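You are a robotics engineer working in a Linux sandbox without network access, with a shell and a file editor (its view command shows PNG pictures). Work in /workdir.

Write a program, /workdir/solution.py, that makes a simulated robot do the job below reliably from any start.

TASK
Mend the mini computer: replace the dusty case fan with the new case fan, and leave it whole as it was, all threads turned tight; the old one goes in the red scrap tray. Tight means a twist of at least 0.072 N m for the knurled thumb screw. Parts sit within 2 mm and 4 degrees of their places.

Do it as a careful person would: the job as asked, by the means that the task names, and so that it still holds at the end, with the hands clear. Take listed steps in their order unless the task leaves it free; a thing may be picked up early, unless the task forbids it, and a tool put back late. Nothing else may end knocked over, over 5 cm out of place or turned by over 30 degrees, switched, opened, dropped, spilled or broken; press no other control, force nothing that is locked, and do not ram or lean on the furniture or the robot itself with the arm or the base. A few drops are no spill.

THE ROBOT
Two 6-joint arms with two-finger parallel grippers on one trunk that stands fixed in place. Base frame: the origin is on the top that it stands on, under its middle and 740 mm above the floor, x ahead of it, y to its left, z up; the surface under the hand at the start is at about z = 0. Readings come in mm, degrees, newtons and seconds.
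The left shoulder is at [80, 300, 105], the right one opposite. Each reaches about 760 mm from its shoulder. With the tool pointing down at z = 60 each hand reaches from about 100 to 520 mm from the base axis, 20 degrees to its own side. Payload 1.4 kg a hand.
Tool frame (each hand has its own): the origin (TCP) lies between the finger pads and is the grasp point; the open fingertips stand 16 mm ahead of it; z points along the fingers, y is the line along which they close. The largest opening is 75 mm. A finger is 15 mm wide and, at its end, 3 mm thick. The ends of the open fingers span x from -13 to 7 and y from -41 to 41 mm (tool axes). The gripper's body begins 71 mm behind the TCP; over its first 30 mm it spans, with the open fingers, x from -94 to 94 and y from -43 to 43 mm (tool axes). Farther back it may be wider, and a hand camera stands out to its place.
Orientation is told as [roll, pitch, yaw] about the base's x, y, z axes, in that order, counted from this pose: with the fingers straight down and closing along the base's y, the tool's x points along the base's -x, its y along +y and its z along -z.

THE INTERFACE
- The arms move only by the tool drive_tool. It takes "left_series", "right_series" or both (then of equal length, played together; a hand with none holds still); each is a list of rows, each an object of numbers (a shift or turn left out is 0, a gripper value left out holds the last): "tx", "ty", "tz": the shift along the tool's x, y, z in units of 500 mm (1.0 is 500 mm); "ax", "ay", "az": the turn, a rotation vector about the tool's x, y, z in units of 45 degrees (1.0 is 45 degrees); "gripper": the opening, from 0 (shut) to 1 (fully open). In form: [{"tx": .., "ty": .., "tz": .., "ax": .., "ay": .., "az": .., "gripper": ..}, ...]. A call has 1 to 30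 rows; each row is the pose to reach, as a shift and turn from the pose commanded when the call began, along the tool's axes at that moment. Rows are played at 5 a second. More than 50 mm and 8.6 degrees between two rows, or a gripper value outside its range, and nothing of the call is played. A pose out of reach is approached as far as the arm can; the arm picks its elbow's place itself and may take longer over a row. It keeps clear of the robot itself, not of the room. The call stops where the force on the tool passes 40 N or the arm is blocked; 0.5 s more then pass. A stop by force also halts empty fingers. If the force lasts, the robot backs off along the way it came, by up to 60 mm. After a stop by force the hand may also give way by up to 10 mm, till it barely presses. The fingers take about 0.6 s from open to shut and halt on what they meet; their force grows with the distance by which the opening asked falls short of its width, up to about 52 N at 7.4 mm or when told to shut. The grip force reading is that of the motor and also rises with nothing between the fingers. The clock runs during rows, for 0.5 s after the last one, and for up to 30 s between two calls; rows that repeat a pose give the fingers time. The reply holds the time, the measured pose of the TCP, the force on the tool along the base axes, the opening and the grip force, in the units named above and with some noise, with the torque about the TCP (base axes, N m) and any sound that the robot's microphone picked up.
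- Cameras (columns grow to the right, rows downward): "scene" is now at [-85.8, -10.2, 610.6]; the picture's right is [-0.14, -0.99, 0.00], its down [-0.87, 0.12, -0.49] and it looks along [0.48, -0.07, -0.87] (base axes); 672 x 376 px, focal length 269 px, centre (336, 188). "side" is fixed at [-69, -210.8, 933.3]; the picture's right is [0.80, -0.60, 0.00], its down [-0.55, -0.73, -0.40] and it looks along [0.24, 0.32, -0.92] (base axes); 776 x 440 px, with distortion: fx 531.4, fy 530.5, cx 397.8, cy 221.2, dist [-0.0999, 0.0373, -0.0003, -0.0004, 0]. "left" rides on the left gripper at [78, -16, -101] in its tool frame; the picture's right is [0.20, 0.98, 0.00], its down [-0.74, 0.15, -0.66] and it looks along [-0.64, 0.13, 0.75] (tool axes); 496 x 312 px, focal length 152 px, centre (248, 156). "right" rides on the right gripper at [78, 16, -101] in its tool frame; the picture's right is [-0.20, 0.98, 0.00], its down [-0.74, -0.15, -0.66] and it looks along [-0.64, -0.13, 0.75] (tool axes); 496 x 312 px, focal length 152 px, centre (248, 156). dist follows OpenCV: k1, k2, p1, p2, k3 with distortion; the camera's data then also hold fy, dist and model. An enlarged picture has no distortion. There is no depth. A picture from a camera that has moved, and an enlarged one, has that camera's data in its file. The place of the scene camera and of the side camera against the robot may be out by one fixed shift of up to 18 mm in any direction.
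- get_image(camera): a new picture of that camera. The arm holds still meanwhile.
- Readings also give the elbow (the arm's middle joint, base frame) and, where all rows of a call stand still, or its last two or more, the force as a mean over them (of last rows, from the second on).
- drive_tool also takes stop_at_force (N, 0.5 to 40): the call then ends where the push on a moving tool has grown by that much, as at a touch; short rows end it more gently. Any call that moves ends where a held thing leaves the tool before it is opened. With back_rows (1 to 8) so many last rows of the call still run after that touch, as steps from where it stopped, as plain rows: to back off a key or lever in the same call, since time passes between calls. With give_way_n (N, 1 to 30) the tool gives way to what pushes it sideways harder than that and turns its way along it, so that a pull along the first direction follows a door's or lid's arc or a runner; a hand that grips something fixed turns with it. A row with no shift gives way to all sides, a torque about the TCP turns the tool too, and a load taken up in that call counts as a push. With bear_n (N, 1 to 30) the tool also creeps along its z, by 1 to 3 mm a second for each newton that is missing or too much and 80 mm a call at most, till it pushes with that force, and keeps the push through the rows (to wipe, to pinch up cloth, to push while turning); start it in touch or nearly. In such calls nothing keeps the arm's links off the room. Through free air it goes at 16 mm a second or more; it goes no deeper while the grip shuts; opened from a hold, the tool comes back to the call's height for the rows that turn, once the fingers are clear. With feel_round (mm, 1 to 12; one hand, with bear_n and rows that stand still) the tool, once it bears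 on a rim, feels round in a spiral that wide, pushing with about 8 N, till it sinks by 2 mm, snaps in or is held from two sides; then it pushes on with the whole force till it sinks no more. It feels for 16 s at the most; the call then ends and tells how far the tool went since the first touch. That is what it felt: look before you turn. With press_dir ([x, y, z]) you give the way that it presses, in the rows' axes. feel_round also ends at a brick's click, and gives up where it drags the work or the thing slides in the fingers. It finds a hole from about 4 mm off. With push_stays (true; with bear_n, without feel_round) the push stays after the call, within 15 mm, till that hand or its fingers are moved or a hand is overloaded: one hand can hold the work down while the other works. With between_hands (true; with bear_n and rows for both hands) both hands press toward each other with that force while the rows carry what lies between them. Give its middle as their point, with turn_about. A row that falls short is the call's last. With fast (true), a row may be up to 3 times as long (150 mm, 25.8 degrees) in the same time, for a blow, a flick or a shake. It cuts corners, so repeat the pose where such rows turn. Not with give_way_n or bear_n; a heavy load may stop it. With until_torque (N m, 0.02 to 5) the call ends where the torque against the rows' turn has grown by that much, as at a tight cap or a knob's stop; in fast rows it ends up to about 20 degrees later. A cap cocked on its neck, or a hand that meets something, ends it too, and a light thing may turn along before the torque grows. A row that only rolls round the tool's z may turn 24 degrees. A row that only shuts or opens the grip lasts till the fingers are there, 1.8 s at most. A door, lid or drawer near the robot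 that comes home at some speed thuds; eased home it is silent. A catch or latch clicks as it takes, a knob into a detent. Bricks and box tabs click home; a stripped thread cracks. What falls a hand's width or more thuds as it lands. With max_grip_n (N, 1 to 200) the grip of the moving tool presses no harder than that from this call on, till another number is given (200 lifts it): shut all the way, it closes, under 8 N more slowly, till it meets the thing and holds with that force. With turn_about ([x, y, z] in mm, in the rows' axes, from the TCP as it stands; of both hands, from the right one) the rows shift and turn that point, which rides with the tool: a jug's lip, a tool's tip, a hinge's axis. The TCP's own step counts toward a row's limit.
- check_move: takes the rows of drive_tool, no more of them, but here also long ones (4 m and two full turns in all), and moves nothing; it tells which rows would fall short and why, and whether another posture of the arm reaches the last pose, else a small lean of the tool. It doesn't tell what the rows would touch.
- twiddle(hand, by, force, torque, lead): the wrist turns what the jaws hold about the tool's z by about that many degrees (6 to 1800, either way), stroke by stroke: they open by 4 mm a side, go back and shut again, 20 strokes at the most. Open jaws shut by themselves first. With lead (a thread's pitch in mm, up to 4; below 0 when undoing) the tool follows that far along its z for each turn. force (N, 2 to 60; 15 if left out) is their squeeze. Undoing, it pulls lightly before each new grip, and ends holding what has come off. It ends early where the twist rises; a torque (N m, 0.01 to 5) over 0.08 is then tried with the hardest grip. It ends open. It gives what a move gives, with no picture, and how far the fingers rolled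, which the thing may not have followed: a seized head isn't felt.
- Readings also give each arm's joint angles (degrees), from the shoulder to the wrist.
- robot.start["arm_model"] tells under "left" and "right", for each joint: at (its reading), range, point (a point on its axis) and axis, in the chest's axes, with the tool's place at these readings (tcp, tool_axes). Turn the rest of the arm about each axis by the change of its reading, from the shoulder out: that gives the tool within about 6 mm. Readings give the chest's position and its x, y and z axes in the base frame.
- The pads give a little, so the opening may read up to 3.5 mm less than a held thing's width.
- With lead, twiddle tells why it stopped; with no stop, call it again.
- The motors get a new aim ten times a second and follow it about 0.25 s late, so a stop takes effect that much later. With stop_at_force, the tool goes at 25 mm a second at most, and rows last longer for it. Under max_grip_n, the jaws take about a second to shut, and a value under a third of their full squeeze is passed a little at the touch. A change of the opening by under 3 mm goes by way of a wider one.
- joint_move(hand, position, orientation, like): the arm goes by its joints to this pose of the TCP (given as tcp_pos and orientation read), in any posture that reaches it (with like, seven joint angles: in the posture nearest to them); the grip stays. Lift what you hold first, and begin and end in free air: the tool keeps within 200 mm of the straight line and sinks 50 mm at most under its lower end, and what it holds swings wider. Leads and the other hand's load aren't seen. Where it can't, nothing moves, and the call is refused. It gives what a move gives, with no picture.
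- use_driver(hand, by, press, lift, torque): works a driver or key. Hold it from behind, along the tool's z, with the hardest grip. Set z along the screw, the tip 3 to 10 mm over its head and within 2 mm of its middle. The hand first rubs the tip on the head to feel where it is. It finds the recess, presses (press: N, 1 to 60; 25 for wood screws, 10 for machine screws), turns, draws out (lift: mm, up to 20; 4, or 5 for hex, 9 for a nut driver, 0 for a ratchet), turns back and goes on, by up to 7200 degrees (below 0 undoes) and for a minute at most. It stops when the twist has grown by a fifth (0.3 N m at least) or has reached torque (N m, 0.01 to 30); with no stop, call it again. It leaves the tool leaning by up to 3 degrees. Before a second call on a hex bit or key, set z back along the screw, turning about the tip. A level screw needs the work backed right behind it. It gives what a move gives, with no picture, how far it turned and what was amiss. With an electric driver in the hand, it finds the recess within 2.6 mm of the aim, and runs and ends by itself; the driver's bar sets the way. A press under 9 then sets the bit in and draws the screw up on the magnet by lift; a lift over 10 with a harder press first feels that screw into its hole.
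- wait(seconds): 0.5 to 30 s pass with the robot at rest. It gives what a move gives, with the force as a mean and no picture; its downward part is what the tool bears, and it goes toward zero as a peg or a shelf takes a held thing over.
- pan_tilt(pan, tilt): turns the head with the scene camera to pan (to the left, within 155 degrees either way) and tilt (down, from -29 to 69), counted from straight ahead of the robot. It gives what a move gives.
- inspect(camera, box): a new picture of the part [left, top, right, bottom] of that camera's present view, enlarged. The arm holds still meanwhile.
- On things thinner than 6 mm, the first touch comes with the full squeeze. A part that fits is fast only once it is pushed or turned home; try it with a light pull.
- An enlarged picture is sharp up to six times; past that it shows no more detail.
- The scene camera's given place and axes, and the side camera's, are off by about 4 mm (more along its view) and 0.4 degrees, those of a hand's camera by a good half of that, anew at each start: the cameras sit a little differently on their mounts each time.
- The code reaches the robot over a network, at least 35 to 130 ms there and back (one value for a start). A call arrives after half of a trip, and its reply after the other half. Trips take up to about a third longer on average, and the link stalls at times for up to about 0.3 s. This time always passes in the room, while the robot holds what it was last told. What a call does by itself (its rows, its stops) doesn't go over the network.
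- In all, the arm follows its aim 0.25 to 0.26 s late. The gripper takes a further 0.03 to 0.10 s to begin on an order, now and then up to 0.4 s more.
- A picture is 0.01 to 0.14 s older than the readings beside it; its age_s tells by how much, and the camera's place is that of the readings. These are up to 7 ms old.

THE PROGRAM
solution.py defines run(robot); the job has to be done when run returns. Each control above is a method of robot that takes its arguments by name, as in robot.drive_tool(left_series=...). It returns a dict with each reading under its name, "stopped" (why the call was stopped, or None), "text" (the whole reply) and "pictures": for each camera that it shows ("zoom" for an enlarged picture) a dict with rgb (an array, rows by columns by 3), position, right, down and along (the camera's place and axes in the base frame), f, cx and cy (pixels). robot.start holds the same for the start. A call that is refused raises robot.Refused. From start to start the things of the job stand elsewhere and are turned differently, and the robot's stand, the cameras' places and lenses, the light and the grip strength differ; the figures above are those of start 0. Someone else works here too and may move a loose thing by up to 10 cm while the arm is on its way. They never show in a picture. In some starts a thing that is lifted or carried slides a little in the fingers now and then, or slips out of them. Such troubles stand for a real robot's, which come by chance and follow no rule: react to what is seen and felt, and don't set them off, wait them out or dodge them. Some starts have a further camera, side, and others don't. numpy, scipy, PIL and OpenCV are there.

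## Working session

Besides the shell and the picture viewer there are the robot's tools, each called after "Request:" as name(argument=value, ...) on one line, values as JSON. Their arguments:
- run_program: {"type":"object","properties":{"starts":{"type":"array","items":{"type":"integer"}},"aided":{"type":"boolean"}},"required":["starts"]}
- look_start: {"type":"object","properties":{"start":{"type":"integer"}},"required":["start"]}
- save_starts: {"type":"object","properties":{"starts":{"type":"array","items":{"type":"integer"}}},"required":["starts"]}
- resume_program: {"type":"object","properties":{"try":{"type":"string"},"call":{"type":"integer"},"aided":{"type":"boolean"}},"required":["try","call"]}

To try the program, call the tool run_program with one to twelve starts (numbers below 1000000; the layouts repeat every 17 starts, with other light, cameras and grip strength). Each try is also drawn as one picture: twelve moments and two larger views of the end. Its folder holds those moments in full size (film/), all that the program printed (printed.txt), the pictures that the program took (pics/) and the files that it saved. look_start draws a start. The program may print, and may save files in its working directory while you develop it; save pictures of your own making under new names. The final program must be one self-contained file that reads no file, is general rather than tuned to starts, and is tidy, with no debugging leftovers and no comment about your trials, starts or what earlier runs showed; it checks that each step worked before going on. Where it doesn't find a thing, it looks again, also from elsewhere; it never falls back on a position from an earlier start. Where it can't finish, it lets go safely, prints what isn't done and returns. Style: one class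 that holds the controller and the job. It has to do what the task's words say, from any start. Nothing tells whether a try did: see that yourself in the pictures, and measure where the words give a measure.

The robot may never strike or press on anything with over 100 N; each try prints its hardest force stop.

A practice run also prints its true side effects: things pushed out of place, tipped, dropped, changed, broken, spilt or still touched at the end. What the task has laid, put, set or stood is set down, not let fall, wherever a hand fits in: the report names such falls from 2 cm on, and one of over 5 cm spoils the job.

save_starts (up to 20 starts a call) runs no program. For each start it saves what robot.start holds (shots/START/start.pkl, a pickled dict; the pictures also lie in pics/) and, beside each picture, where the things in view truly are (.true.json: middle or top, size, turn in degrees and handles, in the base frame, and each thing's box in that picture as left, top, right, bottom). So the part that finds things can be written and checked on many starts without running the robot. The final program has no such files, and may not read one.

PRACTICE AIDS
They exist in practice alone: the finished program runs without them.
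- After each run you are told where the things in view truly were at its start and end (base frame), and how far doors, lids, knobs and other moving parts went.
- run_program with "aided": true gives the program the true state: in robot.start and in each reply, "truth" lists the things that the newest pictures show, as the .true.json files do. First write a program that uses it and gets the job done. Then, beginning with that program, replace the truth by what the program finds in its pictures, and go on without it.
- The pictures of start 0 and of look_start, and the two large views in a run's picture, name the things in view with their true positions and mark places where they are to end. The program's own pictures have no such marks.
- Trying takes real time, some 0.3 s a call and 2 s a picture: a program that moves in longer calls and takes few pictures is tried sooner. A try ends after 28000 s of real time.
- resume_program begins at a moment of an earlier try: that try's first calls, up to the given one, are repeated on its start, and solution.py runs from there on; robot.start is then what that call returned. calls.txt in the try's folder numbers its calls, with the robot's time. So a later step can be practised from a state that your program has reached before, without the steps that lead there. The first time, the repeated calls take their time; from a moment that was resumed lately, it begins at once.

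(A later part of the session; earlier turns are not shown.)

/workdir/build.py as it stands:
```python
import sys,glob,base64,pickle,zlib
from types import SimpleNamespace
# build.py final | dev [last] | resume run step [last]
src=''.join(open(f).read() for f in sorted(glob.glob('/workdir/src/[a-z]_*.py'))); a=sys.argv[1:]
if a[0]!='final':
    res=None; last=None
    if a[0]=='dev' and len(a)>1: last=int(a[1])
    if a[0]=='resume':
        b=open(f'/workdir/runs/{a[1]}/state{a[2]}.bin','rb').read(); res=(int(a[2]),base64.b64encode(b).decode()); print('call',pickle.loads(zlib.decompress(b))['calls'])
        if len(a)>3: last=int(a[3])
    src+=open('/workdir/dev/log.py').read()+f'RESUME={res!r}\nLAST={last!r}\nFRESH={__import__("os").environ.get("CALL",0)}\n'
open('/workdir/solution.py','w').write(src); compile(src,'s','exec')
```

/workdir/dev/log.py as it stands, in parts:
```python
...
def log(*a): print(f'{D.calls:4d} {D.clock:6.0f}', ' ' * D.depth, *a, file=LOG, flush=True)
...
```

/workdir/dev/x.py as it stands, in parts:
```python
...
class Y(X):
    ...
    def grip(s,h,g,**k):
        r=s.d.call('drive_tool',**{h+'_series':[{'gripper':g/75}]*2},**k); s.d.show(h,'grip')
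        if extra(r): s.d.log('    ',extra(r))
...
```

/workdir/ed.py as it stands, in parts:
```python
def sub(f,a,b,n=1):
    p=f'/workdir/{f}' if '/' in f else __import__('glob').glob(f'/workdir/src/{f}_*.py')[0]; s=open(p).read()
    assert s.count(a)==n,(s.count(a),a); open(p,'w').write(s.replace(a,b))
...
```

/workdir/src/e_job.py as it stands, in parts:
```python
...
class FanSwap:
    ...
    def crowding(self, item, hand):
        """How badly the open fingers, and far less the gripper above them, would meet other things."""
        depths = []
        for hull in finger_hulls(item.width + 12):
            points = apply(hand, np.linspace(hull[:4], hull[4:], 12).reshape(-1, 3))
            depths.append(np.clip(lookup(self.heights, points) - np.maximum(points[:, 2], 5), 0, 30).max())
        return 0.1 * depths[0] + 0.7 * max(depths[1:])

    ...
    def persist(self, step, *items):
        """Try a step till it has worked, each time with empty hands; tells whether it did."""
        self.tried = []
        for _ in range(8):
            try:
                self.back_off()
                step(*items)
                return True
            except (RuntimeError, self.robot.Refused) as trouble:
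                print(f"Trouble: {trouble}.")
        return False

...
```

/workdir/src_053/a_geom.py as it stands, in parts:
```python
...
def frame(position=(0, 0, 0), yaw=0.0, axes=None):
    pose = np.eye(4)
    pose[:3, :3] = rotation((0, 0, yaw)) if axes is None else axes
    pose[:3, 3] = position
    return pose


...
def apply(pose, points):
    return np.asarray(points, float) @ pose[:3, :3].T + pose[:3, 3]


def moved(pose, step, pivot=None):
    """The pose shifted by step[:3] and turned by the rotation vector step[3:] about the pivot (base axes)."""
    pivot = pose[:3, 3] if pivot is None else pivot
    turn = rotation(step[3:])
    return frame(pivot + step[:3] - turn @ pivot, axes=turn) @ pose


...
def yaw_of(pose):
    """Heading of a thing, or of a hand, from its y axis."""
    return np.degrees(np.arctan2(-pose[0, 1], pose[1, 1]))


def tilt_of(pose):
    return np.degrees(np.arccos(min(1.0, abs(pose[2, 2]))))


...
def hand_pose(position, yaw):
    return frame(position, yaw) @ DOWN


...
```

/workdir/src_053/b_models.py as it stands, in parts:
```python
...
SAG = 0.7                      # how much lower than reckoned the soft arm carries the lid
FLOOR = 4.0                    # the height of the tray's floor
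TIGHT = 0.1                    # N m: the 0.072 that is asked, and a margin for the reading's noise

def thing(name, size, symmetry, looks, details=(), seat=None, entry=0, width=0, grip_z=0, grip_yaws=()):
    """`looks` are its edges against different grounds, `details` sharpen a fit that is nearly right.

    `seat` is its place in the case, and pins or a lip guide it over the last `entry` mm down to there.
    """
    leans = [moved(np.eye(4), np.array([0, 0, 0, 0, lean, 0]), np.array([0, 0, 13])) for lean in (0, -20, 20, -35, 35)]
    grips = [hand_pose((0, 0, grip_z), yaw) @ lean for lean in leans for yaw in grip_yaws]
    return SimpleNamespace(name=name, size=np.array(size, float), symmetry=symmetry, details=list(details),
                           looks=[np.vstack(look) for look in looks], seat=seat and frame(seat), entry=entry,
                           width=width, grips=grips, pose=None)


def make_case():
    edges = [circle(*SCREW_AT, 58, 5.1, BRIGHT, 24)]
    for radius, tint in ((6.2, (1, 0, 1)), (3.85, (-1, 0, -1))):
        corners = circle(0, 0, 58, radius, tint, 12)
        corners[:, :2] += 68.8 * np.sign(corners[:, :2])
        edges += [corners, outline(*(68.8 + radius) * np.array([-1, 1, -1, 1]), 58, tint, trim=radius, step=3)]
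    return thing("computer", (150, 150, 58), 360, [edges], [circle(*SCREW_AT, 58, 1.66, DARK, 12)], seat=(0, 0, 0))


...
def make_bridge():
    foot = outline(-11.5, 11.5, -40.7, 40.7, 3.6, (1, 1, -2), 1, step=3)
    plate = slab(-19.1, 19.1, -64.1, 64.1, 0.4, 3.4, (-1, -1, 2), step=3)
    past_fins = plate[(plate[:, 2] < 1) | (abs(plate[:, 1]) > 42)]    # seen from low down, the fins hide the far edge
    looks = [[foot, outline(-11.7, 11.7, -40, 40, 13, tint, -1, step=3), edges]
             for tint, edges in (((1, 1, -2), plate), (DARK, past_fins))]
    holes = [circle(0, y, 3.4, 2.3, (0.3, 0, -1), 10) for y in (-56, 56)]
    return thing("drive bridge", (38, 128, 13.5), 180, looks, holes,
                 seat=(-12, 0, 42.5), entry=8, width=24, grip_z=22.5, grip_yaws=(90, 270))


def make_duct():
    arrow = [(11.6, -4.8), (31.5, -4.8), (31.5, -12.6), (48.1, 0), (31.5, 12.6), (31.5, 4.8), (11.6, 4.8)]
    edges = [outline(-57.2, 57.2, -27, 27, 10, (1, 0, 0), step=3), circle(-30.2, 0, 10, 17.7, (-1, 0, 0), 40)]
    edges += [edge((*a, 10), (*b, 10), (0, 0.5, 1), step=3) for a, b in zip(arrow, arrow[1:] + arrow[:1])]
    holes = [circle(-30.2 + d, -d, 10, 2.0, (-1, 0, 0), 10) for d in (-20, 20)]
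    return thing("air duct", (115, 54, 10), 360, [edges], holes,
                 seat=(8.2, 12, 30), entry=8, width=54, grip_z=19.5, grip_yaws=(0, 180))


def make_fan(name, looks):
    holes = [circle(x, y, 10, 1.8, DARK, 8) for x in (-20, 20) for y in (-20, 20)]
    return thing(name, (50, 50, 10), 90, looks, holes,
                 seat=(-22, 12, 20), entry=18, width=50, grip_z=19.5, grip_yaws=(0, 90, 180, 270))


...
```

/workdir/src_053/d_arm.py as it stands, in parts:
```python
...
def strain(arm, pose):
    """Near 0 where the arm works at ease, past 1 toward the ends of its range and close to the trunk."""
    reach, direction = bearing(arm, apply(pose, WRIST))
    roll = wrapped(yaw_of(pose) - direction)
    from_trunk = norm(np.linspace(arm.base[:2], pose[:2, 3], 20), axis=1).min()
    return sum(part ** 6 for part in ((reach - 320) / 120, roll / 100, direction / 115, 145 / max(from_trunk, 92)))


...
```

Request:
resume_program(try="053_start200", call=1)

```text
start 200: the program ran to its end; ended at 102 s after 408 calls; force stops 0; side effects: none; picture: runs/057_start200/film.png
truly, at the start (base frame, mm): new case fan middle [108.0, 90.0, 5.0], turned -23.0 degrees; mini computer lid middle [265.0, -70.0, 63.0], turned -90.0 degrees; knurled thumb screw middle [206.0, -129.0, 63.0], turned -90.0 degrees; scrap top [240.0, -270.0, 4.0], turned -90.0 degrees; green cross screwdriver middle [381.0, 285.0, 70.0], turned -90.0 degrees; screwdriver foot middle [380.0, 285.0, 20.0], turned -90.0 degrees; red scrap tray middle [240.0, -270.0, 15.0], turned -90.0 degrees; netbook blower middle [288.0, 280.0, 4.0], turned -90.0 degrees; flat netbook battery middle [290.0, 392.0, 17.0], turned 0.0 degrees; screw rail middle [200.0,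 265.0, 9.0], turned -90.0 degrees; mini computer middle [265.0, -70.0, 29.0], turned -90.0 degrees; leaflet middle [467.0, -61.0, 133.0], turned -91.0 degrees; leaflet middle [539.0, 600.0, 133.0], turned -90.0 degrees; blue netbook middle [285.0, 600.0, 13.0], turned -90.0 degrees; nickel contact plate middle [167.0, -690.0, 15.0], turned -90.0 degrees
truly, at the end (base frame, mm): new case fan middle [108.0, 90.0, 5.0], turned -23.0 degrees; mini computer lid middle [265.0, -70.0, 63.0], turned -90.0 degrees; knurled thumb screw middle [206.0, -129.0, 63.0], turned -90.0 degrees; scrap top [240.0, -270.0, 4.0], turned -90.0 degrees; nickel contact plate middle [167.0, -690.0, 15.0], turned -90.0 degrees; nickel contact plate middle [167.0, -730.0, 15.0], turned -90.0 degrees; nickel contact plate middle [167.0, -770.0, 15.0], turned -90.0 degrees; slotted parts block middle [182.0, -750.0, 7.0], turned -90.0 degrees; green guard board middle [222.0, -750.0, 15.0], turned -90.0 degrees; blue netbook middle [285.0, 600.0, 13.0], turned -90.0 degrees; black pack lid middle [345.0, -760.0, 14.0], turned -90.0 degrees; flat netbook battery middle [290.0, 392.0, 17.0], turned 0.0 degrees; screw rail middle [200.0, 265.0, 9.0], turned -90.0 degrees; red scrap tray middle [240.0, -270.0, 15.0], turned -90.0 degrees
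drive bridge (136, -105, 0) n 19 (39,-112,-7):r12t20 (94,-28,-4):r12t20OFF (149,-181,8):r2t0 (124,-183,-1):r12t35 (96,-44,-6):r13t20 (66,-67,-1):l16t0 (92,-55,-3):l16t0
drive bridge (121, -120, 0) n 14 (98,-66,2):r10t20 (125,-196,8):r7t20OFF (129,-191,-7):r7t20 (98,-61,9):r10t20 (71,-59,-2):r11t20OFF (69,-72,-10):l16t0 (23,-116,-4):r12t20
drive bridge (264, 202, 0) n 60 (197,259,2):l5t0 (191,237,-7):l5t0 (177,217,3):l3t0
drive bridge (249, 215, 90) n 28 (181,221,97):l3t0 (179,245,90):l4t0 (179,257,87):l7t20 (204,301,99):l7t20 (203,271,87):l7t20 (195,259,84):l7t20 (199,269,98):l2t0
air duct (120, 40, -90) n 12 (83,57,-96):r16t0 (123,-9,-96):r3t0 (63,49,-88):r16t0OFF (87,74,-90):r16t0 (83,81,-98):l11t20 (83,84,-86):l10t20 (69,64,-87):r17t0OFF
air duct (120, -120, 90) n 8 (69,-97,87):l17t0 (87,-44,81):r11t20OFF (90,-69,96):l16t0 (85,-43,87):l23t20 (101,-60,83):r4t0 (41,-100,97):NONE (139,-177,87):r7t20
air duct (103, 106, 0) n 14 (28,85,2):l23t20 (119,169,4):l5t0 (109,60,9):l3t0 (83,67,7):l7t0 (29,119,8):l7t0 (58,105,9):l5t0 (61,73,4):l13t0
air duct (118, -107, 0) n 10 (78,-91,-5):r4t0 (38,-92,-3):r11t0 (97,-42,3):r12t20 (97,-155,2):r8t20 (51,-91,-4):r8t0 (85,-72,-1):r5t0 (76,-151,6):r2t0OFF
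air duct (266, 297, 0) n 33 (193,318,-8):l7t20 (172,310,-5):l12t35 (185,267,-4):l7t20 (193,310,-3):l7t20 (187,314,-5):l7t20 (191,354,-10):l7t20 (197,302,9):l7t20
new fan (72, 106, None) n 9 (73,38,50):r22t20 (32,157,33):l4t0 (117,20,74):l3t0 (21,100,21):l12t0 (57,56,50):r23t20 (98,31,55):l8t0 (70,153,3):r24t20
new fan (24, 137, None) n 11 (76,152,50):l3t0 (91,155,17):l7t20 (81,63,50):l13t20 (60,68,52):l20t20 (48,76,69):l21t20 (-12,196,18):l16t35 (62,67,37):l20t20
new fan (111, 14, None) n 10 (86,-28,68):r20t20 (88,-23,45):l15t0 (51,52,34):r22t20 (122,-26,4):r3t0 (77,73,89):l7t0 (98,-27,82):r13t20 (73,-21,31):r15t0OFF
new fan (143, 201, None) n 22 (65,168,85):l8t20 (149,270,68):l12t35 (156,244,12):l8t20 (150,252,43):l12t35 (167,235,78):l7t20 (191,280,38):l4t0 (167,240,32):l8t0
new fan (181, 214, None) n 25 (167,254,85):l7t20 (191,257,66):l7t20 (109,171,30):l7t20 (192,281,0):l7t20 (133,198,8):l8t0 (190,282,31):l4t0 (183,293,51):l7t0
new fan (108, 90, None) n 12 (112,50,18):l3t0 (47,85,66):l16t20 (70,74,70):l9t0 (98,33,42):l8t0 (102,0,22):l10t0 (117,25,86):l3t0 (11,99,13):l16t20
```

```bash
cd /workdir && cp final_053.py solution.py && cat runs/057_start200/printed.txt
```

```text
drive bridge (136, -105, 0) n 19 (39,-112,-7):r12t20 (94,-28,-4):r12t20OFF (149,-181,8):r2t0 (124,-183,-1):r12t35 (96,-44,-6):r13t20 (66,-67,-1):l16t0 (92,-55,-3):l16t0
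drive bridge (121, -120, 0) n 14 (98,-66,2):r10t20 (125,-196,8):r7t20OFF (129,-191,-7):r7t20 (98,-61,9):r10t20 (71,-59,-2):r11t20OFF (69,-72,-10):l16t0 (23,-116,-4):r12t20
drive bridge (264, 202, 0) n 60 (197,259,2):l5t0 (191,237,-7):l5t0 (177,217,3):l3t0
drive bridge (249, 215, 90) n 28 (181,221,97):l3t0 (179,245,90):l4t0 (179,257,87):l7t20 (204,301,99):l7t20 (203,271,87):l7t20 (195,259,84):l7t20 (199,269,98):l2t0
air duct (120, 40, -90) n 12 (83,57,-96):r16t0 (123,-9,-96):r3t0 (63,49,-88):r16t0OFF (87,74,-90):r16t0 (83,81,-98):l11t20 (83,84,-86):l10t20 (69,64,-87):r17t0OFF
air duct (120, -120, 90) n 8 (69,-97,87):l17t0 (87,-44,81):r11t20OFF (90,-69,96):l16t0 (85,-43,87):l23t20 (101,-60,83):r4t0 (41,-100,97):NONE (139,-177,87):r7t20
air duct (103, 106, 0) n 14 (28,85,2):l23t20 (119,169,4):l5t0 (109,60,9):l3t0 (83,67,7):l7t0 (29,119,8):l7t0 (58,105,9):l5t0 (61,73,4):l13t0
air duct (118, -107, 0) n 10 (78,-91,-5):r4t0 (38,-92,-3):r11t0 (97,-42,3):r12t20 (97,-155,2):r8t20 (51,-91,-4):r8t0 (85,-72,-1):r5t0 (76,-151,6):r2t0OFF
air duct (266, 297, 0) n 33 (193,318,-8):l7t20 (172,310,-5):l12t35 (185,267,-4):l7t20 (193,310,-3):l7t20 (187,314,-5):l7t20 (191,354,-10):l7t20 (197,302,9):l7t20
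new fan (72, 106, None) n 9 (73,38,50):r22t20 (32,157,33):l4t0 (117,20,74):l3t0 (21,100,21):l12t0 (57,56,50):r23t20 (98,31,55):l8t0 (70,153,3):r24t20
new fan (24, 137, None) n 11 (76,152,50):l3t0 (91,155,17):l7t20 (81,63,50):l13t20 (60,68,52):l20t20 (48,76,69):l21t20 (-12,196,18):l16t35 (62,67,37):l20t20
new fan (111, 14, None) n 10 (86,-28,68):r20t20 (88,-23,45):l15t0 (51,52,34):r22t20 (122,-26,4):r3t0 (77,73,89):l7t0 (98,-27,82):r13t20 (73,-21,31):r15t0OFF
new fan (143, 201, None) n 22 (65,168,85):l8t20 (149,270,68):l12t35 (156,244,12):l8t20 (150,252,43):l12t35 (167,235,78):l7t20 (191,280,38):l4t0 (167,240,32):l8t0
new fan (181, 214, None) n 25 (167,254,85):l7t20 (191,257,66):l7t20 (109,171,30):l7t20 (192,281,0):l7t20 (133,198,8):l8t0 (190,282,31):l4t0 (183,293,51):l7t0
new fan (108, 90, None) n 12 (112,50,18):l3t0 (47,85,66):l16t20 (70,74,70):l9t0 (98,33,42):l8t0 (102,0,22):l10t0 (117,25,86):l3t0 (11,99,13):l16t20
```

```bash
cd /workdir && for d in runs/04[1-9]_* runs/05[03]_*; do if [ -f $d/printed.txt ]; then echo "$(basename $d): $(grep -h -o -E "Trouble: .*|^Done\.|Not done: [^;]*" $d/printed.txt | sed 's/Trouble: //; s/the //g' | uniq -c | awk '{$1=($1>1?$1"x":""); print}' | tr '\n' ' ' | cut -c1-260)"; fi; done; grep -n "upright\|tilt_of(grip)" src/*.py dev/log.py; cat dev/log.py | head -90
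```

```text
041_start100:  Done. 
041_start101:  Done. 
041_start107:  Done. 
041_start111:  new fan is not where it was.  Done. 
041_start112:  fingers did not get lid.  right arm did not arrive: stopped in row 18 (right hand): held thing left tool; commanded pose is now measured one.  left arm did not arrive: stopped in row 10 (left hand): held thing left tool; commanded pose is now measured one.  l
041_start116:  Done. 
041_start117:  drive bridge does not come up freely.  drive bridge is not where it was.  Done. 
041_start118:  Done. 
041_start119:  Done. 
041_start54:  Done. 
041_start56:  Done. 
041_start59:  lid does not go on.  Done. 
042_start100: 
042_start116: 
042_start117: 
042_start118: 
042_start21: 
042_start24: 
042_start28: 
042_start31: 
042_start43: 
042_start59: 
043_start62:  Done. 
043_start63:  Done. 
043_start64:  Done. 
043_start65:  Done. 
043_start66: 16x left arm did not arrive: out of reach.  Not done: put dusty fan in scrap tray 
043_start67:  Done. 
043_start68:  Done. 
043_start69:  left arm did not arrive: stopped in row 12 (left hand): held thing left tool; commanded pose is now measured one.  Done. 
043_start70:  left arm did not arrive: stopped in row 12 (left hand): held thing left tool; commanded pose is now measured one.  Done. 
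043_start73:  Done. 
043_start75:  left arm did not arrive: it fell short.  left arm did not arrive: stopped in row 9 (left hand): held thing left tool; commanded pose is now measured one.  left arm did not arrive: out of reach.  left arm did not arrive: stopped in row 6 (left hand): force on 
043_start76:  Done. 
044_start58:  left arm did not arrive: out of reach.  left arm did not arrive: it fell short.  left arm did not arrive: out of reach.  left arm did not arrive: it fell short.  left arm did not arrive: stopped in row 8 (left hand): force on tool passed its limit at 48 N (re
044_start65:  right arm did not arrive: stopped in row 21 (right hand): force on tool passed its limit at 43 N (readings are from after stop) (hand on robot's body); commanded pose is now measured one. 15x right arm did not arrive: out of reach. 
044_start66:  left arm did not arrive: out of reach.  Done. 
044_start75:  left arm did not arrive: out of reach.  left arm did not arrive: it fell short.  left arm did not arrive: out of reach.  left arm did not arrive: it fell short.  Done. 
045_start7: 
046_start55:  Done. 
046_start58:  new fan is not where it was.  left arm fell short.  left arm's way is barred: stopped in row 3 (left hand): force on tool passed its limit at 53 N (readings are from after stop); commanded pose is now measured one.  fingers did not get new fan.  left arm's wa
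046_start59:  Done. 
046_start65:  fingers did not get new fan.  Done. 
046_start66:  Done. 
046_start75:  new fan is not where it was. 7x no hand can take new fan to its place.  Not done: fit new fan. 
047_start31:  right arm's way is barred: stopped in row 16 (right hand): held thing left tool; commanded pose is now measured one.  Done. 
047_start58:  left arm fell short. 15x left arm's way is barred: out of reach.  Not done: fit new fan 
047_start65:  something is in way under air duct.  right arm's way is barred: stopped in row 28 (right hand): held thing left tool; commanded pose is now measured one.  Done. 
047_start66:  Done. 
047_start73:  right arm's way is barred: stopped in row 10 (right hand): held thing left tool; commanded pose is now measured one.  Done. 
047_start75: 2x left arm fell short. 14x left arm's way is barred: out of reach.  Not done: fit new fan 
048_start3: 
048_start58: 
049_start58: 
050_start58:  Done. 
050_start77:  Done. 
050_start79:  Done. 
050_start81:  drive bridge is not where it was.  Done. 
050_start85:  Done. 
050_start86:  Done. 
050_start89:  right arm's way is barred: stopped in row 8 (right hand): held thing left tool; commanded pose is now measured one.  right arm's way is barred: stopped in row 18 (right hand): held thing left tool; commanded pose is now measured one.  lid hangs aslant in fing
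050_start91:  Done. 
050_start92:  new fan is not where it was. 7x no hand can take new fan to its place.  Not done: fit new fan 
050_start93:  Done. 
053_start200:  drive bridge is not where it was. 7x no hand can take drive bridge to its place.  Not done: fit drive bridge 
053_start201:  Done. 
053_start202:  air duct is not where it was.  Done. 
053_start203:  Done. 
053_start204:  Done. 
053_start205:  drive bridge is not where it was.  Done. 
053_start206:  air duct has slipped out of fingers.  Done. 
053_start207:  drive bridge has slipped out of fingers.  Done. 
053_start208:  new fan is not where it was.  Done. 
053_start209:  Done. 
053_start210:  Done. 
053_start211:  air duct has slipped out of fingers.  Done. 
src/a_geom.py:84:def upright(hand):
src/e_job.py:391:        options = [(strain(arm, item.pose @ grip) + self.crowding(item, item.pose @ grip) + tilt_of(grip) / 3
src/e_job.py:403:        """The arm, grip and goal with which the item is moved most easily and can be taken again upright, or None."""
src/e_job.py:404:        options = [(cost + strain(arm, upright(goal @ grip)) + abs(gap(item.pose, goal)).sum() / 300, arm, grip, goal)
src/e_job.py:410:                cost += max(self.crowding(item, hand), self.crowding(item, upright(hand)))
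src/e_job.py:415:            for poses in ([upright(hand)], way + [raised(hand, -6)]):
src/e_job.py:557:            raise RuntimeError("the thumb screw does not hang upright in the lid")
src/e_job.py:666:        """Put the item in its seat; from an awkward spot it goes to a free place first, to be taken upright there."""
src/e_job.py:671:                plain = [(cost, arm, grip) for cost, arm, grip in holds if tilt_of(grip) < 1]


# ================= development wrapper (not part of the final program)
import pickle, time, os, base64, zlib, traceback
np.set_printoptions(precision=2, suppress=True, linewidth=220)
LOG = open('log.txt', 'w')
D = SimpleNamespace(calls=0, pics=0, clock=0, truth=None, depth=0, views=[], others={}, step=0, lost=0)
def log(*a): print(f'{D.calls:4d} {D.clock:6.0f}', ' ' * D.depth, *a, file=LOG, flush=True)
def ps(T): return f'({T[0,3]:.1f},{T[1,3]:.1f},{T[2,3]:.1f} y{yaw_of(T):.1f} t{tilt_of(T):.1f})'
def short(a):
    if isinstance(a, np.ndarray) and a.shape == (4, 4): return ps(a)
    if isinstance(a, SimpleNamespace): return getattr(a, 'name', None) or getattr(a, 'side', None) or getattr(a, 'camera', None) or short(list(vars(a).values()))
    if isinstance(a, (list, tuple)): return '[' + ','.join(short(x) for x in a) + ']' if len(a) < 6 else f'[{len(a)}]'
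    if isinstance(a, float): return f'{a:.2f}'
    return str(a)
KEYS = ('case fan', 'computer', 'thumb', 'duct', 'bridge', 'tray')
def truth():
    if D.truth: log('TRUTH', '; '.join(f"{t['name'].replace('case fan', '').split()[-1][:5]}{[int(c) for c in t['centre']]}y{t['yaw']:.0f}" + (f"t{t['tilt']}" if t['tilt'] else '') for t in D.truth if 'centre' in t and any(k in t['name'] for k in KEYS)))
class Spy:
    def __init__(s, r): s.r = r; s.start = r.start; s.Refused = r.Refused
    def __getattr__(s, n):
        def f(**k):
            r = getattr(s.r, n)(**k)
            if n != 'check_move' or COUNT_CHECKS: D.calls += 1
            D.clock = r.get('clock', D.clock); D.truth = r.pop('truth', D.truth)
            for t in D.truth or []:
                if 'centre' in t and not any(k in t['name'] for k in KEYS + ('silver', 'nickel')):
                    key = t['name'], t['name'] == 'leaflet' and round(t['centre'][1] / 700)
                    was = D.others.setdefault(key, t['centre'])
                    if norm(np.subtract(was, t['centre'])) > 1.5: log('MOVED', t['name'], was, t['centre']); D.others[key] = t['centre']
            if n == 'check_move' and 'short' in r['text']: log('.', 'check', r['text'][r['text'].find('('):][:90], len(list(k.values())[0]))
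            if n == 'drive_tool':
                h = 'left' if 'left_series' in k else 'right'
                ex = [l for l in r['text'].split('\n') if not l.startswith(('left_', 'right_', 'left joints allow', 'right joints allow', 'chest', 'head', 'clock'))]
                log('.', h[0], len(k[h + '_series']), {a: b for a, b in k.items() if 'series' not in a} or '', r[h + '_tcp_pos'], 'F', r[h + '_force'], 'Tz', r[h + '_wrist_torque'][2], 'o', r[h + '_opening'], ('!! ' + ' '.join(ex)) if ex else '')
            return r
        return f
COUNT_CHECKS = True
_find = find
def find(view, item, guess, *a):
    t = time.process_time(); fit = _find(view, item, guess, *a)
    log('fit', view.n, view.camera, item.name, f'r{a[0]:.0f} share {fit.share:.2f} hits {fit.hits:.0f}/{len(fit.edges)}', ps(fit.pose), 'd', gap(guess, fit.pose).round(1), f'{time.process_time()-t:.1f}s')
    D.views.append((view.n, view.pose.copy(), view.f, view.centre, np.packbits(view.hidden), item.name, guess, a, fit.pose.copy(), fit.edges.astype(np.float32)))
    return fit
class Dev(FanSwap):
    def view(s, *a):
        v = FanSwap.view(s, *a); v.n = D.calls; cv2.imwrite(f'v{v.n:04d}.png', v.rgb[..., ::-1]); return v
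    def learn(s, view, fit):
        FanSwap.learn(s, view, fit); log('learn', s.state[SLOTS[view.camera]], s.state[18:])
    def drive(s, arm, poses, settle=4, **o):
        r = FanSwap.drive(s, arm, poses, settle, **o)
        if settle == 4:
            m = gap(chain(arm, arm.due)[0], chain(arm, arm.links)[0])
            if norm(m) > 4 or D.calls < 8: log('BIGMISS', m, 'joints', arm.links - arm.due, arm.links)
        return r
    def holds(s, item):
        h = list(FanSwap.holds(s, item)); log('HOLDS', *[f'{a.side[0]} y{yaw_of(g):.0f} t{tilt_of(g):.0f}:{c:.1f};' for c, a, g in h]); return h
    def plan(s, item, holds, goals):
        p = FanSwap.plan(s, item, holds, goals)
        if p: log('plan ->', short(p), 'from', ps(item.pose), 'strain %.1f %.1f' % (strain(p.arm, item.pose @ p.grip), strain(p.arm, p.goal @ p.grip)))
        else: log('plan -> None')
        return p
def traced(n):
    g = getattr(FanSwap, n)
    def f(s, *a, **k):
        if n in ENTER: log(n.upper(), *map(short, a), k or '')
        D.depth += 1
        try: r = g(s, *a, **k)
        except Exception as e:
            if not getattr(e, 'told', 0): log('RAISED', n, repr(e)); e.told = 1; truth()
            if n == 'search':
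                D.lost += 1
                if D.lost >= 2: raise KeyboardInterrupt
            raise
        finally: D.depth -= 1
        if r is not None and n != 'feel': log(n, '->', short(r))
        if n in ('glide', 'feel'): log(n, 'HELD' if r else 'miss', gap(a[1], s.tool(a[0])).round(1))
        if n in ('grip_screw', 'twist', 'insert', 'screw_rise', 'set_aside', 'scrap', 'build_in', 'pick', 'steer_screw', 'close_lid'): truth()
        if n == 'wake': log('mount', a[0].mount[:3, 3])
        return r
    setattr(Dev, n, f)
ENTER = 'wake calibrate search pick let_go set_down lower insert close_lid nudge set_aside scrap build_in grip_screw turn_screw undo_screw tighten_screw survey'.split()
for n in ENTER + 'misfit screw_rise glide feel steer_screw twist'.split():
    if hasattr(FanSwap, n): traced(n)
def dump(job):
    d = {k: v for k, v in vars(job).items() if k not in ('robot', 'lenses', 'now', 'steps', 'persist', 'tried', 'tops') and not hasattr(v, 'looks')}
    d['poses'] = {k: v.pose for k, v in vars(job).items() if hasattr(v, 'looks') and k not in ('top', 'robot')}; d['topname'] = job.top.name
    d['lens'] = {k: (v.pose, v.f, v.centre, v.hidden.shape) for k, v in job.lenses.items()}; d['calls'] = D.calls
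    return zlib.compress(pickle.dumps(d))
def run(robot):
```

```bash
cd /workdir && grep -h "TRUTH" runs/046_start75/log.txt | tail -1; grep -h "TRUTH" runs/050_start92/log.txt | tail -1; grep -h "new fan" runs/046_start75/log.txt | tail -2;  grep -h "new fan" runs/050_start92/log.txt | grep fit | tail -2; grep -h "TRUTH" runs/046_start58/log.txt | grep -o "new[^;]*" | uniq | head -3; cat ed.py; sed -n 90,140p dev/log.py
```

```text
2843   1164  TRUTH new[70, 81, 5]y89; duct[133, 38, 5]y178; bridg[452, 344, 7]y88; lid[325, 334, 11]y-92; screw[265, 280, 13]y87t21; dusty[240, -71, 9]y-90
 591    808  TRUTH new[14, 65, 5]y52; duct[133, 39, 5]y178; bridg[452, 380, 7]y-92; lid[324, 335, 11]y-92; screw[263, 278, 13]y81; dusty[240, -71, 9]y-90
2794   1164   fit 2794 scene new fan r9 share 0.92 hits 166/272 (56.3,81.0,-0.3 y1.0 t1.0) d [-0.  0. -0.  0.  0.  0.] 0.4s
2843   1164   RAISED build_in RuntimeError('no hand can take the new fan to its place')
 589    808   fit 589 scene new fan r9 share 0.72 hits 129/272 (-0.1,62.7,-1.0 y54.3 t1.2) d [-0.  -0.1  0.2 -0.2  0.  -0. ] 0.4s
 590    808   fit 590 scene new fan r24 share 0.71 hits 128/272 (-0.1,62.8,-1.4 y54.3 t1.4) d [ 0.   0.  -0.2 -0.1 -0.1 -0. ] 0.7s
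new[24, 137, 5]y52
new[25, 138, 26]y52
new[-13, 124, 5]y82
def sub(f,a,b,n=1):
    p=f'/workdir/{f}' if '/' in f else __import__('glob').glob(f'/workdir/src/{f}_*.py')[0]; s=open(p).read()
    assert s.count(a)==n,(s.count(a),a); open(p,'w').write(s.replace(a,b))
def fn(f,name,new):
    import re,glob
    p=glob.glob(f'/workdir/src/{f}_*.py')[0]; s=open(p).read()
    m=re.search(r'^( *)def '+name+r'\(.*\n(?:(?:\1 +.*)?\n)*',s,re.M); old=m.group(0); body=old.rstrip('\n')
    open(p,'w').write(s[:m.start()]+((new.strip('\n')+old[len(body):]) if new else '')+s[m.end():])
def run(robot):
    if RESUME: robot.start = {**robot.start, 'pictures': {k: dict(rgb=np.zeros((9, 9, 3), np.uint8), position=(0, 0, 0), right=(1, 0, 0), down=(0, 1, 0), along=(0, 0, 1), f=1, cx=1, cy=1) for k in ('left', 'right', 'scene')}}
    job = Dev(Spy(robot)); first = 0
    if RESUME:
        first = RESUME[0]; d = pickle.loads(zlib.decompress(base64.b64decode(RESUME[1])))
        for k, p in d.pop('poses').items(): getattr(job, k).pose = p
        job.top = job.lid if d.pop('topname') == 'lid' else job.case; D.calls = d.pop('calls')
        job.lenses = {k: SimpleNamespace(pose=p, f=f, centre=c, hidden=np.zeros(s, np.uint8)) for k, (p, f, c, s) in d.pop('lens').items()}
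        vars(job).update(d)
        if FRESH:
            D.calls = FRESH
            for a in job.arms.values(): a.aim, a.links, a.lead, a.held = read_pose(job.now, a.side), read_joints(job.now, a.side), np.zeros(6), None
    steps = job.steps(); persist = job.persist; count = [first]
    job.steps = lambda: steps[first:LAST]
    def marked(*a):
        D.step = count[0]; D.lost = 0; log('STEP', count[0], steps[count[0]][0]); open(f'state{count[0]}.bin', 'wb').write(dump(job)); count[0] += 1; return persist(*a)
    job.persist = marked
    try: job.run()
    except KeyboardInterrupt: print('dev: gave up')
    except Exception: log(traceback.format_exc()); raise
    finally: log('END'); truth(); open('views.bin', 'wb').write(zlib.compress(pickle.dumps(D.views)))
```

```bash
cd /workdir && diff -r src src_053 && python - <<'E'
from ed import *
sub('b','''def thing(name, size, symmetry, looks, details=(), seat=None, entry=0, width=0, grip_z=0, grip_yaws=()):
    """`looks` are its edges against different grounds, `details` sharpen a fit that is nearly right.

    `seat` is its place in the case, and pins or a lip guide it over the last `entry` mm down to there.
    """
    leans = [moved(np.eye(4), np.array([0, 0, 0, 0, lean, 0]), np.array([0, 0, 13])) for lean in (0, -20, 20, -35, 35)]
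    grips = [hand_pose((0, 0, grip_z), yaw) @ lean for lean in leans for yaw in grip_yaws]
''','''def thing(name, size, symmetry, looks, details=(), seat=None, entry=0, width=0, grip_z=0, grip_yaws=(), ends=()):
    """`looks` are its edges against different grounds, `details` sharpen a fit that is nearly right.

    `seat` is its place in the case, and pins or a lip guide it over the last `entry` mm down to there.
    It is gripped in its middle or, where no hand gets there, as far along it as `ends` tell.
    """
    leans = [moved(np.eye(4), np.array([0, 0, 0, 0, lean, 0]), FINGERTIPS) for lean in (0, -20, 20, -35, 35)]
    grips = [hand_pose((0, 0, grip_z), yaw) @ frame((along, 0, 0)) @ lean
             for along in (0, *ends) for lean in leans for yaw in grip_yaws]
''')
sub('b','''                           width=width, grips=grips, pose=None)
''','''                           width=width, grips=grips, pose=None)


def awkwardness(grip):
    """0 for the plain grip, upright and in the thing's middle; more where the hand leans or takes it by an end."""
    return tilt_of(grip) / 3 + min(norm(apply(grip, FINGERTIPS)[:2]), 9)


def plain(grip):
    return hand_pose((0, 0, grip[2, 3]), yaw_of(grip))
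''')
sub('b','''FLOOR = 4.0 ''','''FINGERTIPS = np.array([0, 0, 13.0])    # in the tool frame
FLOOR = 4.0 ''')
sub('b','grip_yaws=(90, 270))','grip_yaws=(90, 270), ends=(-30, 30))')
sub('b','grip_yaws=(0, 180))','grip_yaws=(0, 180), ends=(-42, 42))')
sub('b','grip_yaws=(0, 90, 180, 270))','grip_yaws=(0, 90, 180, 270), ends=(-17, 17))')
sub('a','''

def upright(hand):
    return hand_pose(hand[:3, 3], yaw_of(hand))
''','')
sub('e','+ tilt_of(grip) / 3\n','+ awkwardness(grip)\n')
sub('e','''can be taken again upright, or None."""
        options = [(cost + strain(arm, upright(goal @ grip)) +''','''can be taken again plainly, or None."""
        options = [(cost + strain(arm, goal @ plain(grip)) +''')
sub('e','self.crowding(item, upright(hand)))','self.crowding(item, goal @ plain(grip)))')
sub('e','([upright(hand)], way','([goal @ plain(grip)], way')
sub('e','''                plain = [(cost, arm, grip) for cost, arm, grip in holds if tilt_of(grip) < 1]
                plan = self.plan(item, plain, alike''','''                plain_holds = [(cost, arm, grip) for cost, arm, grip in holds if awkwardness(grip) < 1]
                plan = self.plan(item, plain_holds, alike''')
sub('e','to be taken upright there."""','to be taken plainly there."""')
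sub('dev/log.py',"t{tilt_of(g):.0f}:{c:.1f};'","t{tilt_of(g):.0f} o{norm(apply(g, FINGERTIPS)[:2]):.0f}:{c:.1f};'")
E
diff -r src src_053 | head -80; grep -n "RAISED\|STEP" runs/050_start92/log.txt | tail -12
```

```text
diff -r src/a_geom.py src_053/a_geom.py
83a84,87
> def upright(hand):
>     return hand_pose(hand[:3, 3], yaw_of(hand))
> 
> 
diff -r src/b_models.py src_053/b_models.py
9d8
< FINGERTIPS = np.array([0, 0, 13.0])    # in the tool frame
14c13
< def thing(name, size, symmetry, looks, details=(), seat=None, entry=0, width=0, grip_z=0, grip_yaws=(), ends=()):
---
> def thing(name, size, symmetry, looks, details=(), seat=None, entry=0, width=0, grip_z=0, grip_yaws=()):
18d16
<     It is gripped in its middle or, where no hand gets there, as far along it as `ends` tell.
20,22c18,19
<     leans = [moved(np.eye(4), np.array([0, 0, 0, 0, lean, 0]), FINGERTIPS) for lean in (0, -20, 20, -35, 35)]
<     grips = [hand_pose((0, 0, grip_z), yaw) @ frame((along, 0, 0)) @ lean
<              for along in (0, *ends) for lean in leans for yaw in grip_yaws]
---
>     leans = [moved(np.eye(4), np.array([0, 0, 0, 0, lean, 0]), np.array([0, 0, 13])) for lean in (0, -20, 20, -35, 35)]
>     grips = [hand_pose((0, 0, grip_z), yaw) @ lean for lean in leans for yaw in grip_yaws]
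28,36d24
< def awkwardness(grip):
<     """0 for the plain grip, upright and in the thing's middle; more where the hand leans or takes it by an end."""
<     return tilt_of(grip) / 3 + min(norm(apply(grip, FINGERTIPS)[:2]), 9)
< 
< 
< def plain(grip):
<     return hand_pose((0, 0, grip[2, 3]), yaw_of(grip))
< 
< 
69c57
<                  seat=(-12, 0, 42.5), entry=8, width=24, grip_z=22.5, grip_yaws=(90, 270), ends=(-30, 30))
---
>                  seat=(-12, 0, 42.5), entry=8, width=24, grip_z=22.5, grip_yaws=(90, 270))
78c66
<                  seat=(8.2, 12, 30), entry=8, width=54, grip_z=19.5, grip_yaws=(0, 180), ends=(-42, 42))
---
>                  seat=(8.2, 12, 30), entry=8, width=54, grip_z=19.5, grip_yaws=(0, 180))
84c72
<                  seat=(-22, 12, 20), entry=18, width=50, grip_z=19.5, grip_yaws=(0, 90, 180, 270), ends=(-17, 17))
---
>                  seat=(-22, 12, 20), entry=18, width=50, grip_z=19.5, grip_yaws=(0, 90, 180, 270))
diff -r src/e_job.py src_053/e_job.py
391c391
<         options = [(strain(arm, item.pose @ grip) + self.crowding(item, item.pose @ grip) + awkwardness(grip)
---
>         options = [(strain(arm, item.pose @ grip) + self.crowding(item, item.pose @ grip) + tilt_of(grip) / 3
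403,404c403,404
<         """The arm, grip and goal with which the item is moved most easily and can be taken again plainly, or None."""
<         options = [(cost + strain(arm, goal @ plain(grip)) + abs(gap(item.pose, goal)).sum() / 300, arm, grip, goal)
---
>         """The arm, grip and goal with which the item is moved most easily and can be taken again upright, or None."""
>         options = [(cost + strain(arm, upright(goal @ grip)) + abs(gap(item.pose, goal)).sum() / 300, arm, grip, goal)
410c410
<                 cost += max(self.crowding(item, hand), self.crowding(item, goal @ plain(grip)))
---
>                 cost += max(self.crowding(item, hand), self.crowding(item, upright(hand)))
415c415
<             for poses in ([goal @ plain(grip)], way + [raised(hand, -6)]):
---
>             for poses in ([upright(hand)], way + [raised(hand, -6)]):
666c666
<         """Put the item in its seat; from an awkward spot it goes to a free place first, to be taken plainly there."""
---
>         """Put the item in its seat; from an awkward spot it goes to a free place first, to be taken upright there."""
671,672c671,672
<                 plain_holds = [(cost, arm, grip) for cost, arm, grip in holds if awkwardness(grip) < 1]
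<                 plan = self.plan(item, plain_holds, alike(item, self.case.pose @ item.seat))
---
>                 plain = [(cost, arm, grip) for cost, arm, grip in holds if tilt_of(grip) < 1]
>                 plan = self.plan(item, plain, alike(item, self.case.pose @ item.seat))
408: 315    585  STEP 4 take out the air duct
467: 370    651  STEP 5 put the dusty fan in the scrap tray
536: 441    727  STEP 6 fit the new fan
588: 513    782    RAISED pick RuntimeError('the new fan is not where it was')
689: 555    808   RAISED build_in RuntimeError('no hand can take the new fan to its place')
704: 561    808   RAISED build_in RuntimeError('no hand can take the new fan to its place')
719: 567    808   RAISED build_in RuntimeError('no hand can take the new fan to its place')
734: 573    808   RAISED build_in RuntimeError('no hand can take the new fan to its place')
749: 579    808   RAISED build_in RuntimeError('no hand can take the new fan to its place')
764: 585    808   RAISED build_in RuntimeError('no hand can take the new fan to its place')
779: 591    808   RAISED build_in RuntimeError('no hand can take the new fan to its place')
781: 591    808  STEP 7 fit the air duct
```

```bash
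cd /workdir && sed -n 553,557p runs/050_start92/calls.txt; CALL=555 python build.py resume 050_start92 6 7
```

```text
553 865.8 s inspect
554 868.0 s inspect
555 869.4 s inspect
556 869.9 s inspect
557 870.6 s inspect
call 441
```

Request:
resume_program(try="050_start92", call=555, aided=true)

```text
start 92: the program ran to its end; ended at 1034 s after 760 calls; force stops 0; side effects: none; picture: runs/058_start92/film.png
truly, at the start (base frame, mm): new case fan middle [24.0, 137.0, 5.0], turned 52.0 degrees; mini computer lid middle [265.0, 130.0, 63.0], turned -90.0 degrees; knurled thumb screw middle [206.0, 71.0, 63.0], turned -90.0 degrees; scrap top [240.0, -70.0, 4.0], turned -90.0 degrees; green cross screwdriver middle [381.0, 485.0, 70.0], turned -90.0 degrees; leaflet middle [471.0, -31.0, 133.0], turned -85.0 degrees; screwdriver foot middle [380.0, 485.0, 20.0], turned -90.0 degrees; mini computer middle [265.0, 130.0, 29.0], turned -90.0 degrees; netbook blower middle [288.0, 480.0, 4.0], turned -90.0 degrees; red scrap tray middle [240.0, -70.0, 15.0], turned -90.0 degrees; screw rail middle [200.0, 465.0, 9.0], turned -90.0 degrees; flat netbook battery middle [290.0, 592.0, 17.0], turned 0.0 degrees; battery rest middle [290.0, 585.0, 6.0], turned 0.0 degrees; black pack lid middle [345.0, -560.0, 14.0], turned -90.0 degrees; nickel contact plate middle [167.0, -490.0, 15.0], turned -90.0 degrees; green guard board middle [222.0, -550.0, 15.0], turned -90.0 degrees
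truly, at the end (base frame, mm): new case fan middle [14.0, 65.0, 5.0], turned 52.0 degrees; orange air duct middle [133.0, 39.0, 5.0], turned 178.0 degrees; blue drive bridge middle [452.0, 380.0, 7.0], turned -92.0 degrees; mini computer lid middle [324.0, 335.0, 11.0], turned -92.0 degrees; knurled thumb screw middle [263.0, 278.0, 13.0], turned 81.0 degrees; dusty case fan middle [240.0, -71.0, 9.0], turned -90.0 degrees; scrap top [240.0, -70.0, 4.0], turned -90.0 degrees; nickel contact plate middle [167.0, -570.0, 15.0], turned -90.0 degrees; nickel contact plate middle [167.0, -530.0, 15.0], turned -90.0 degrees; slotted parts block middle [182.0, -550.0, 7.0], turned -90.0 degrees; nickel contact plate middle [167.0, -490.0, 15.0], turned -90.0 degrees; screw rail middle [200.0, 465.0, 9.0], turned -90.0 degrees; flat netbook battery middle [290.0, 592.0, 17.0], turned 0.0 degrees; green guard board middle [222.0, -550.0, 15.0], turned -90.0 degrees; battery rest middle [290.0, 585.0, 6.0], turned 0.0 degrees; netbook blower middle [288.0, 480.0, 4.0], turned -90.0 degrees
Trouble: no hand can take the new fan to its place.
Trouble: no hand can take the new fan to its place.
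Trouble: no hand can take the new fan to its place.
Trouble: no hand can take the new fan to its place.
Trouble: no hand can take the new fan to its place.
Trouble: no hand can take the new fan to its place.
Trouble: no hand can take the new fan to its place.
Trouble: no hand can take the new fan to its place.
Not done: fit the new fan.
```

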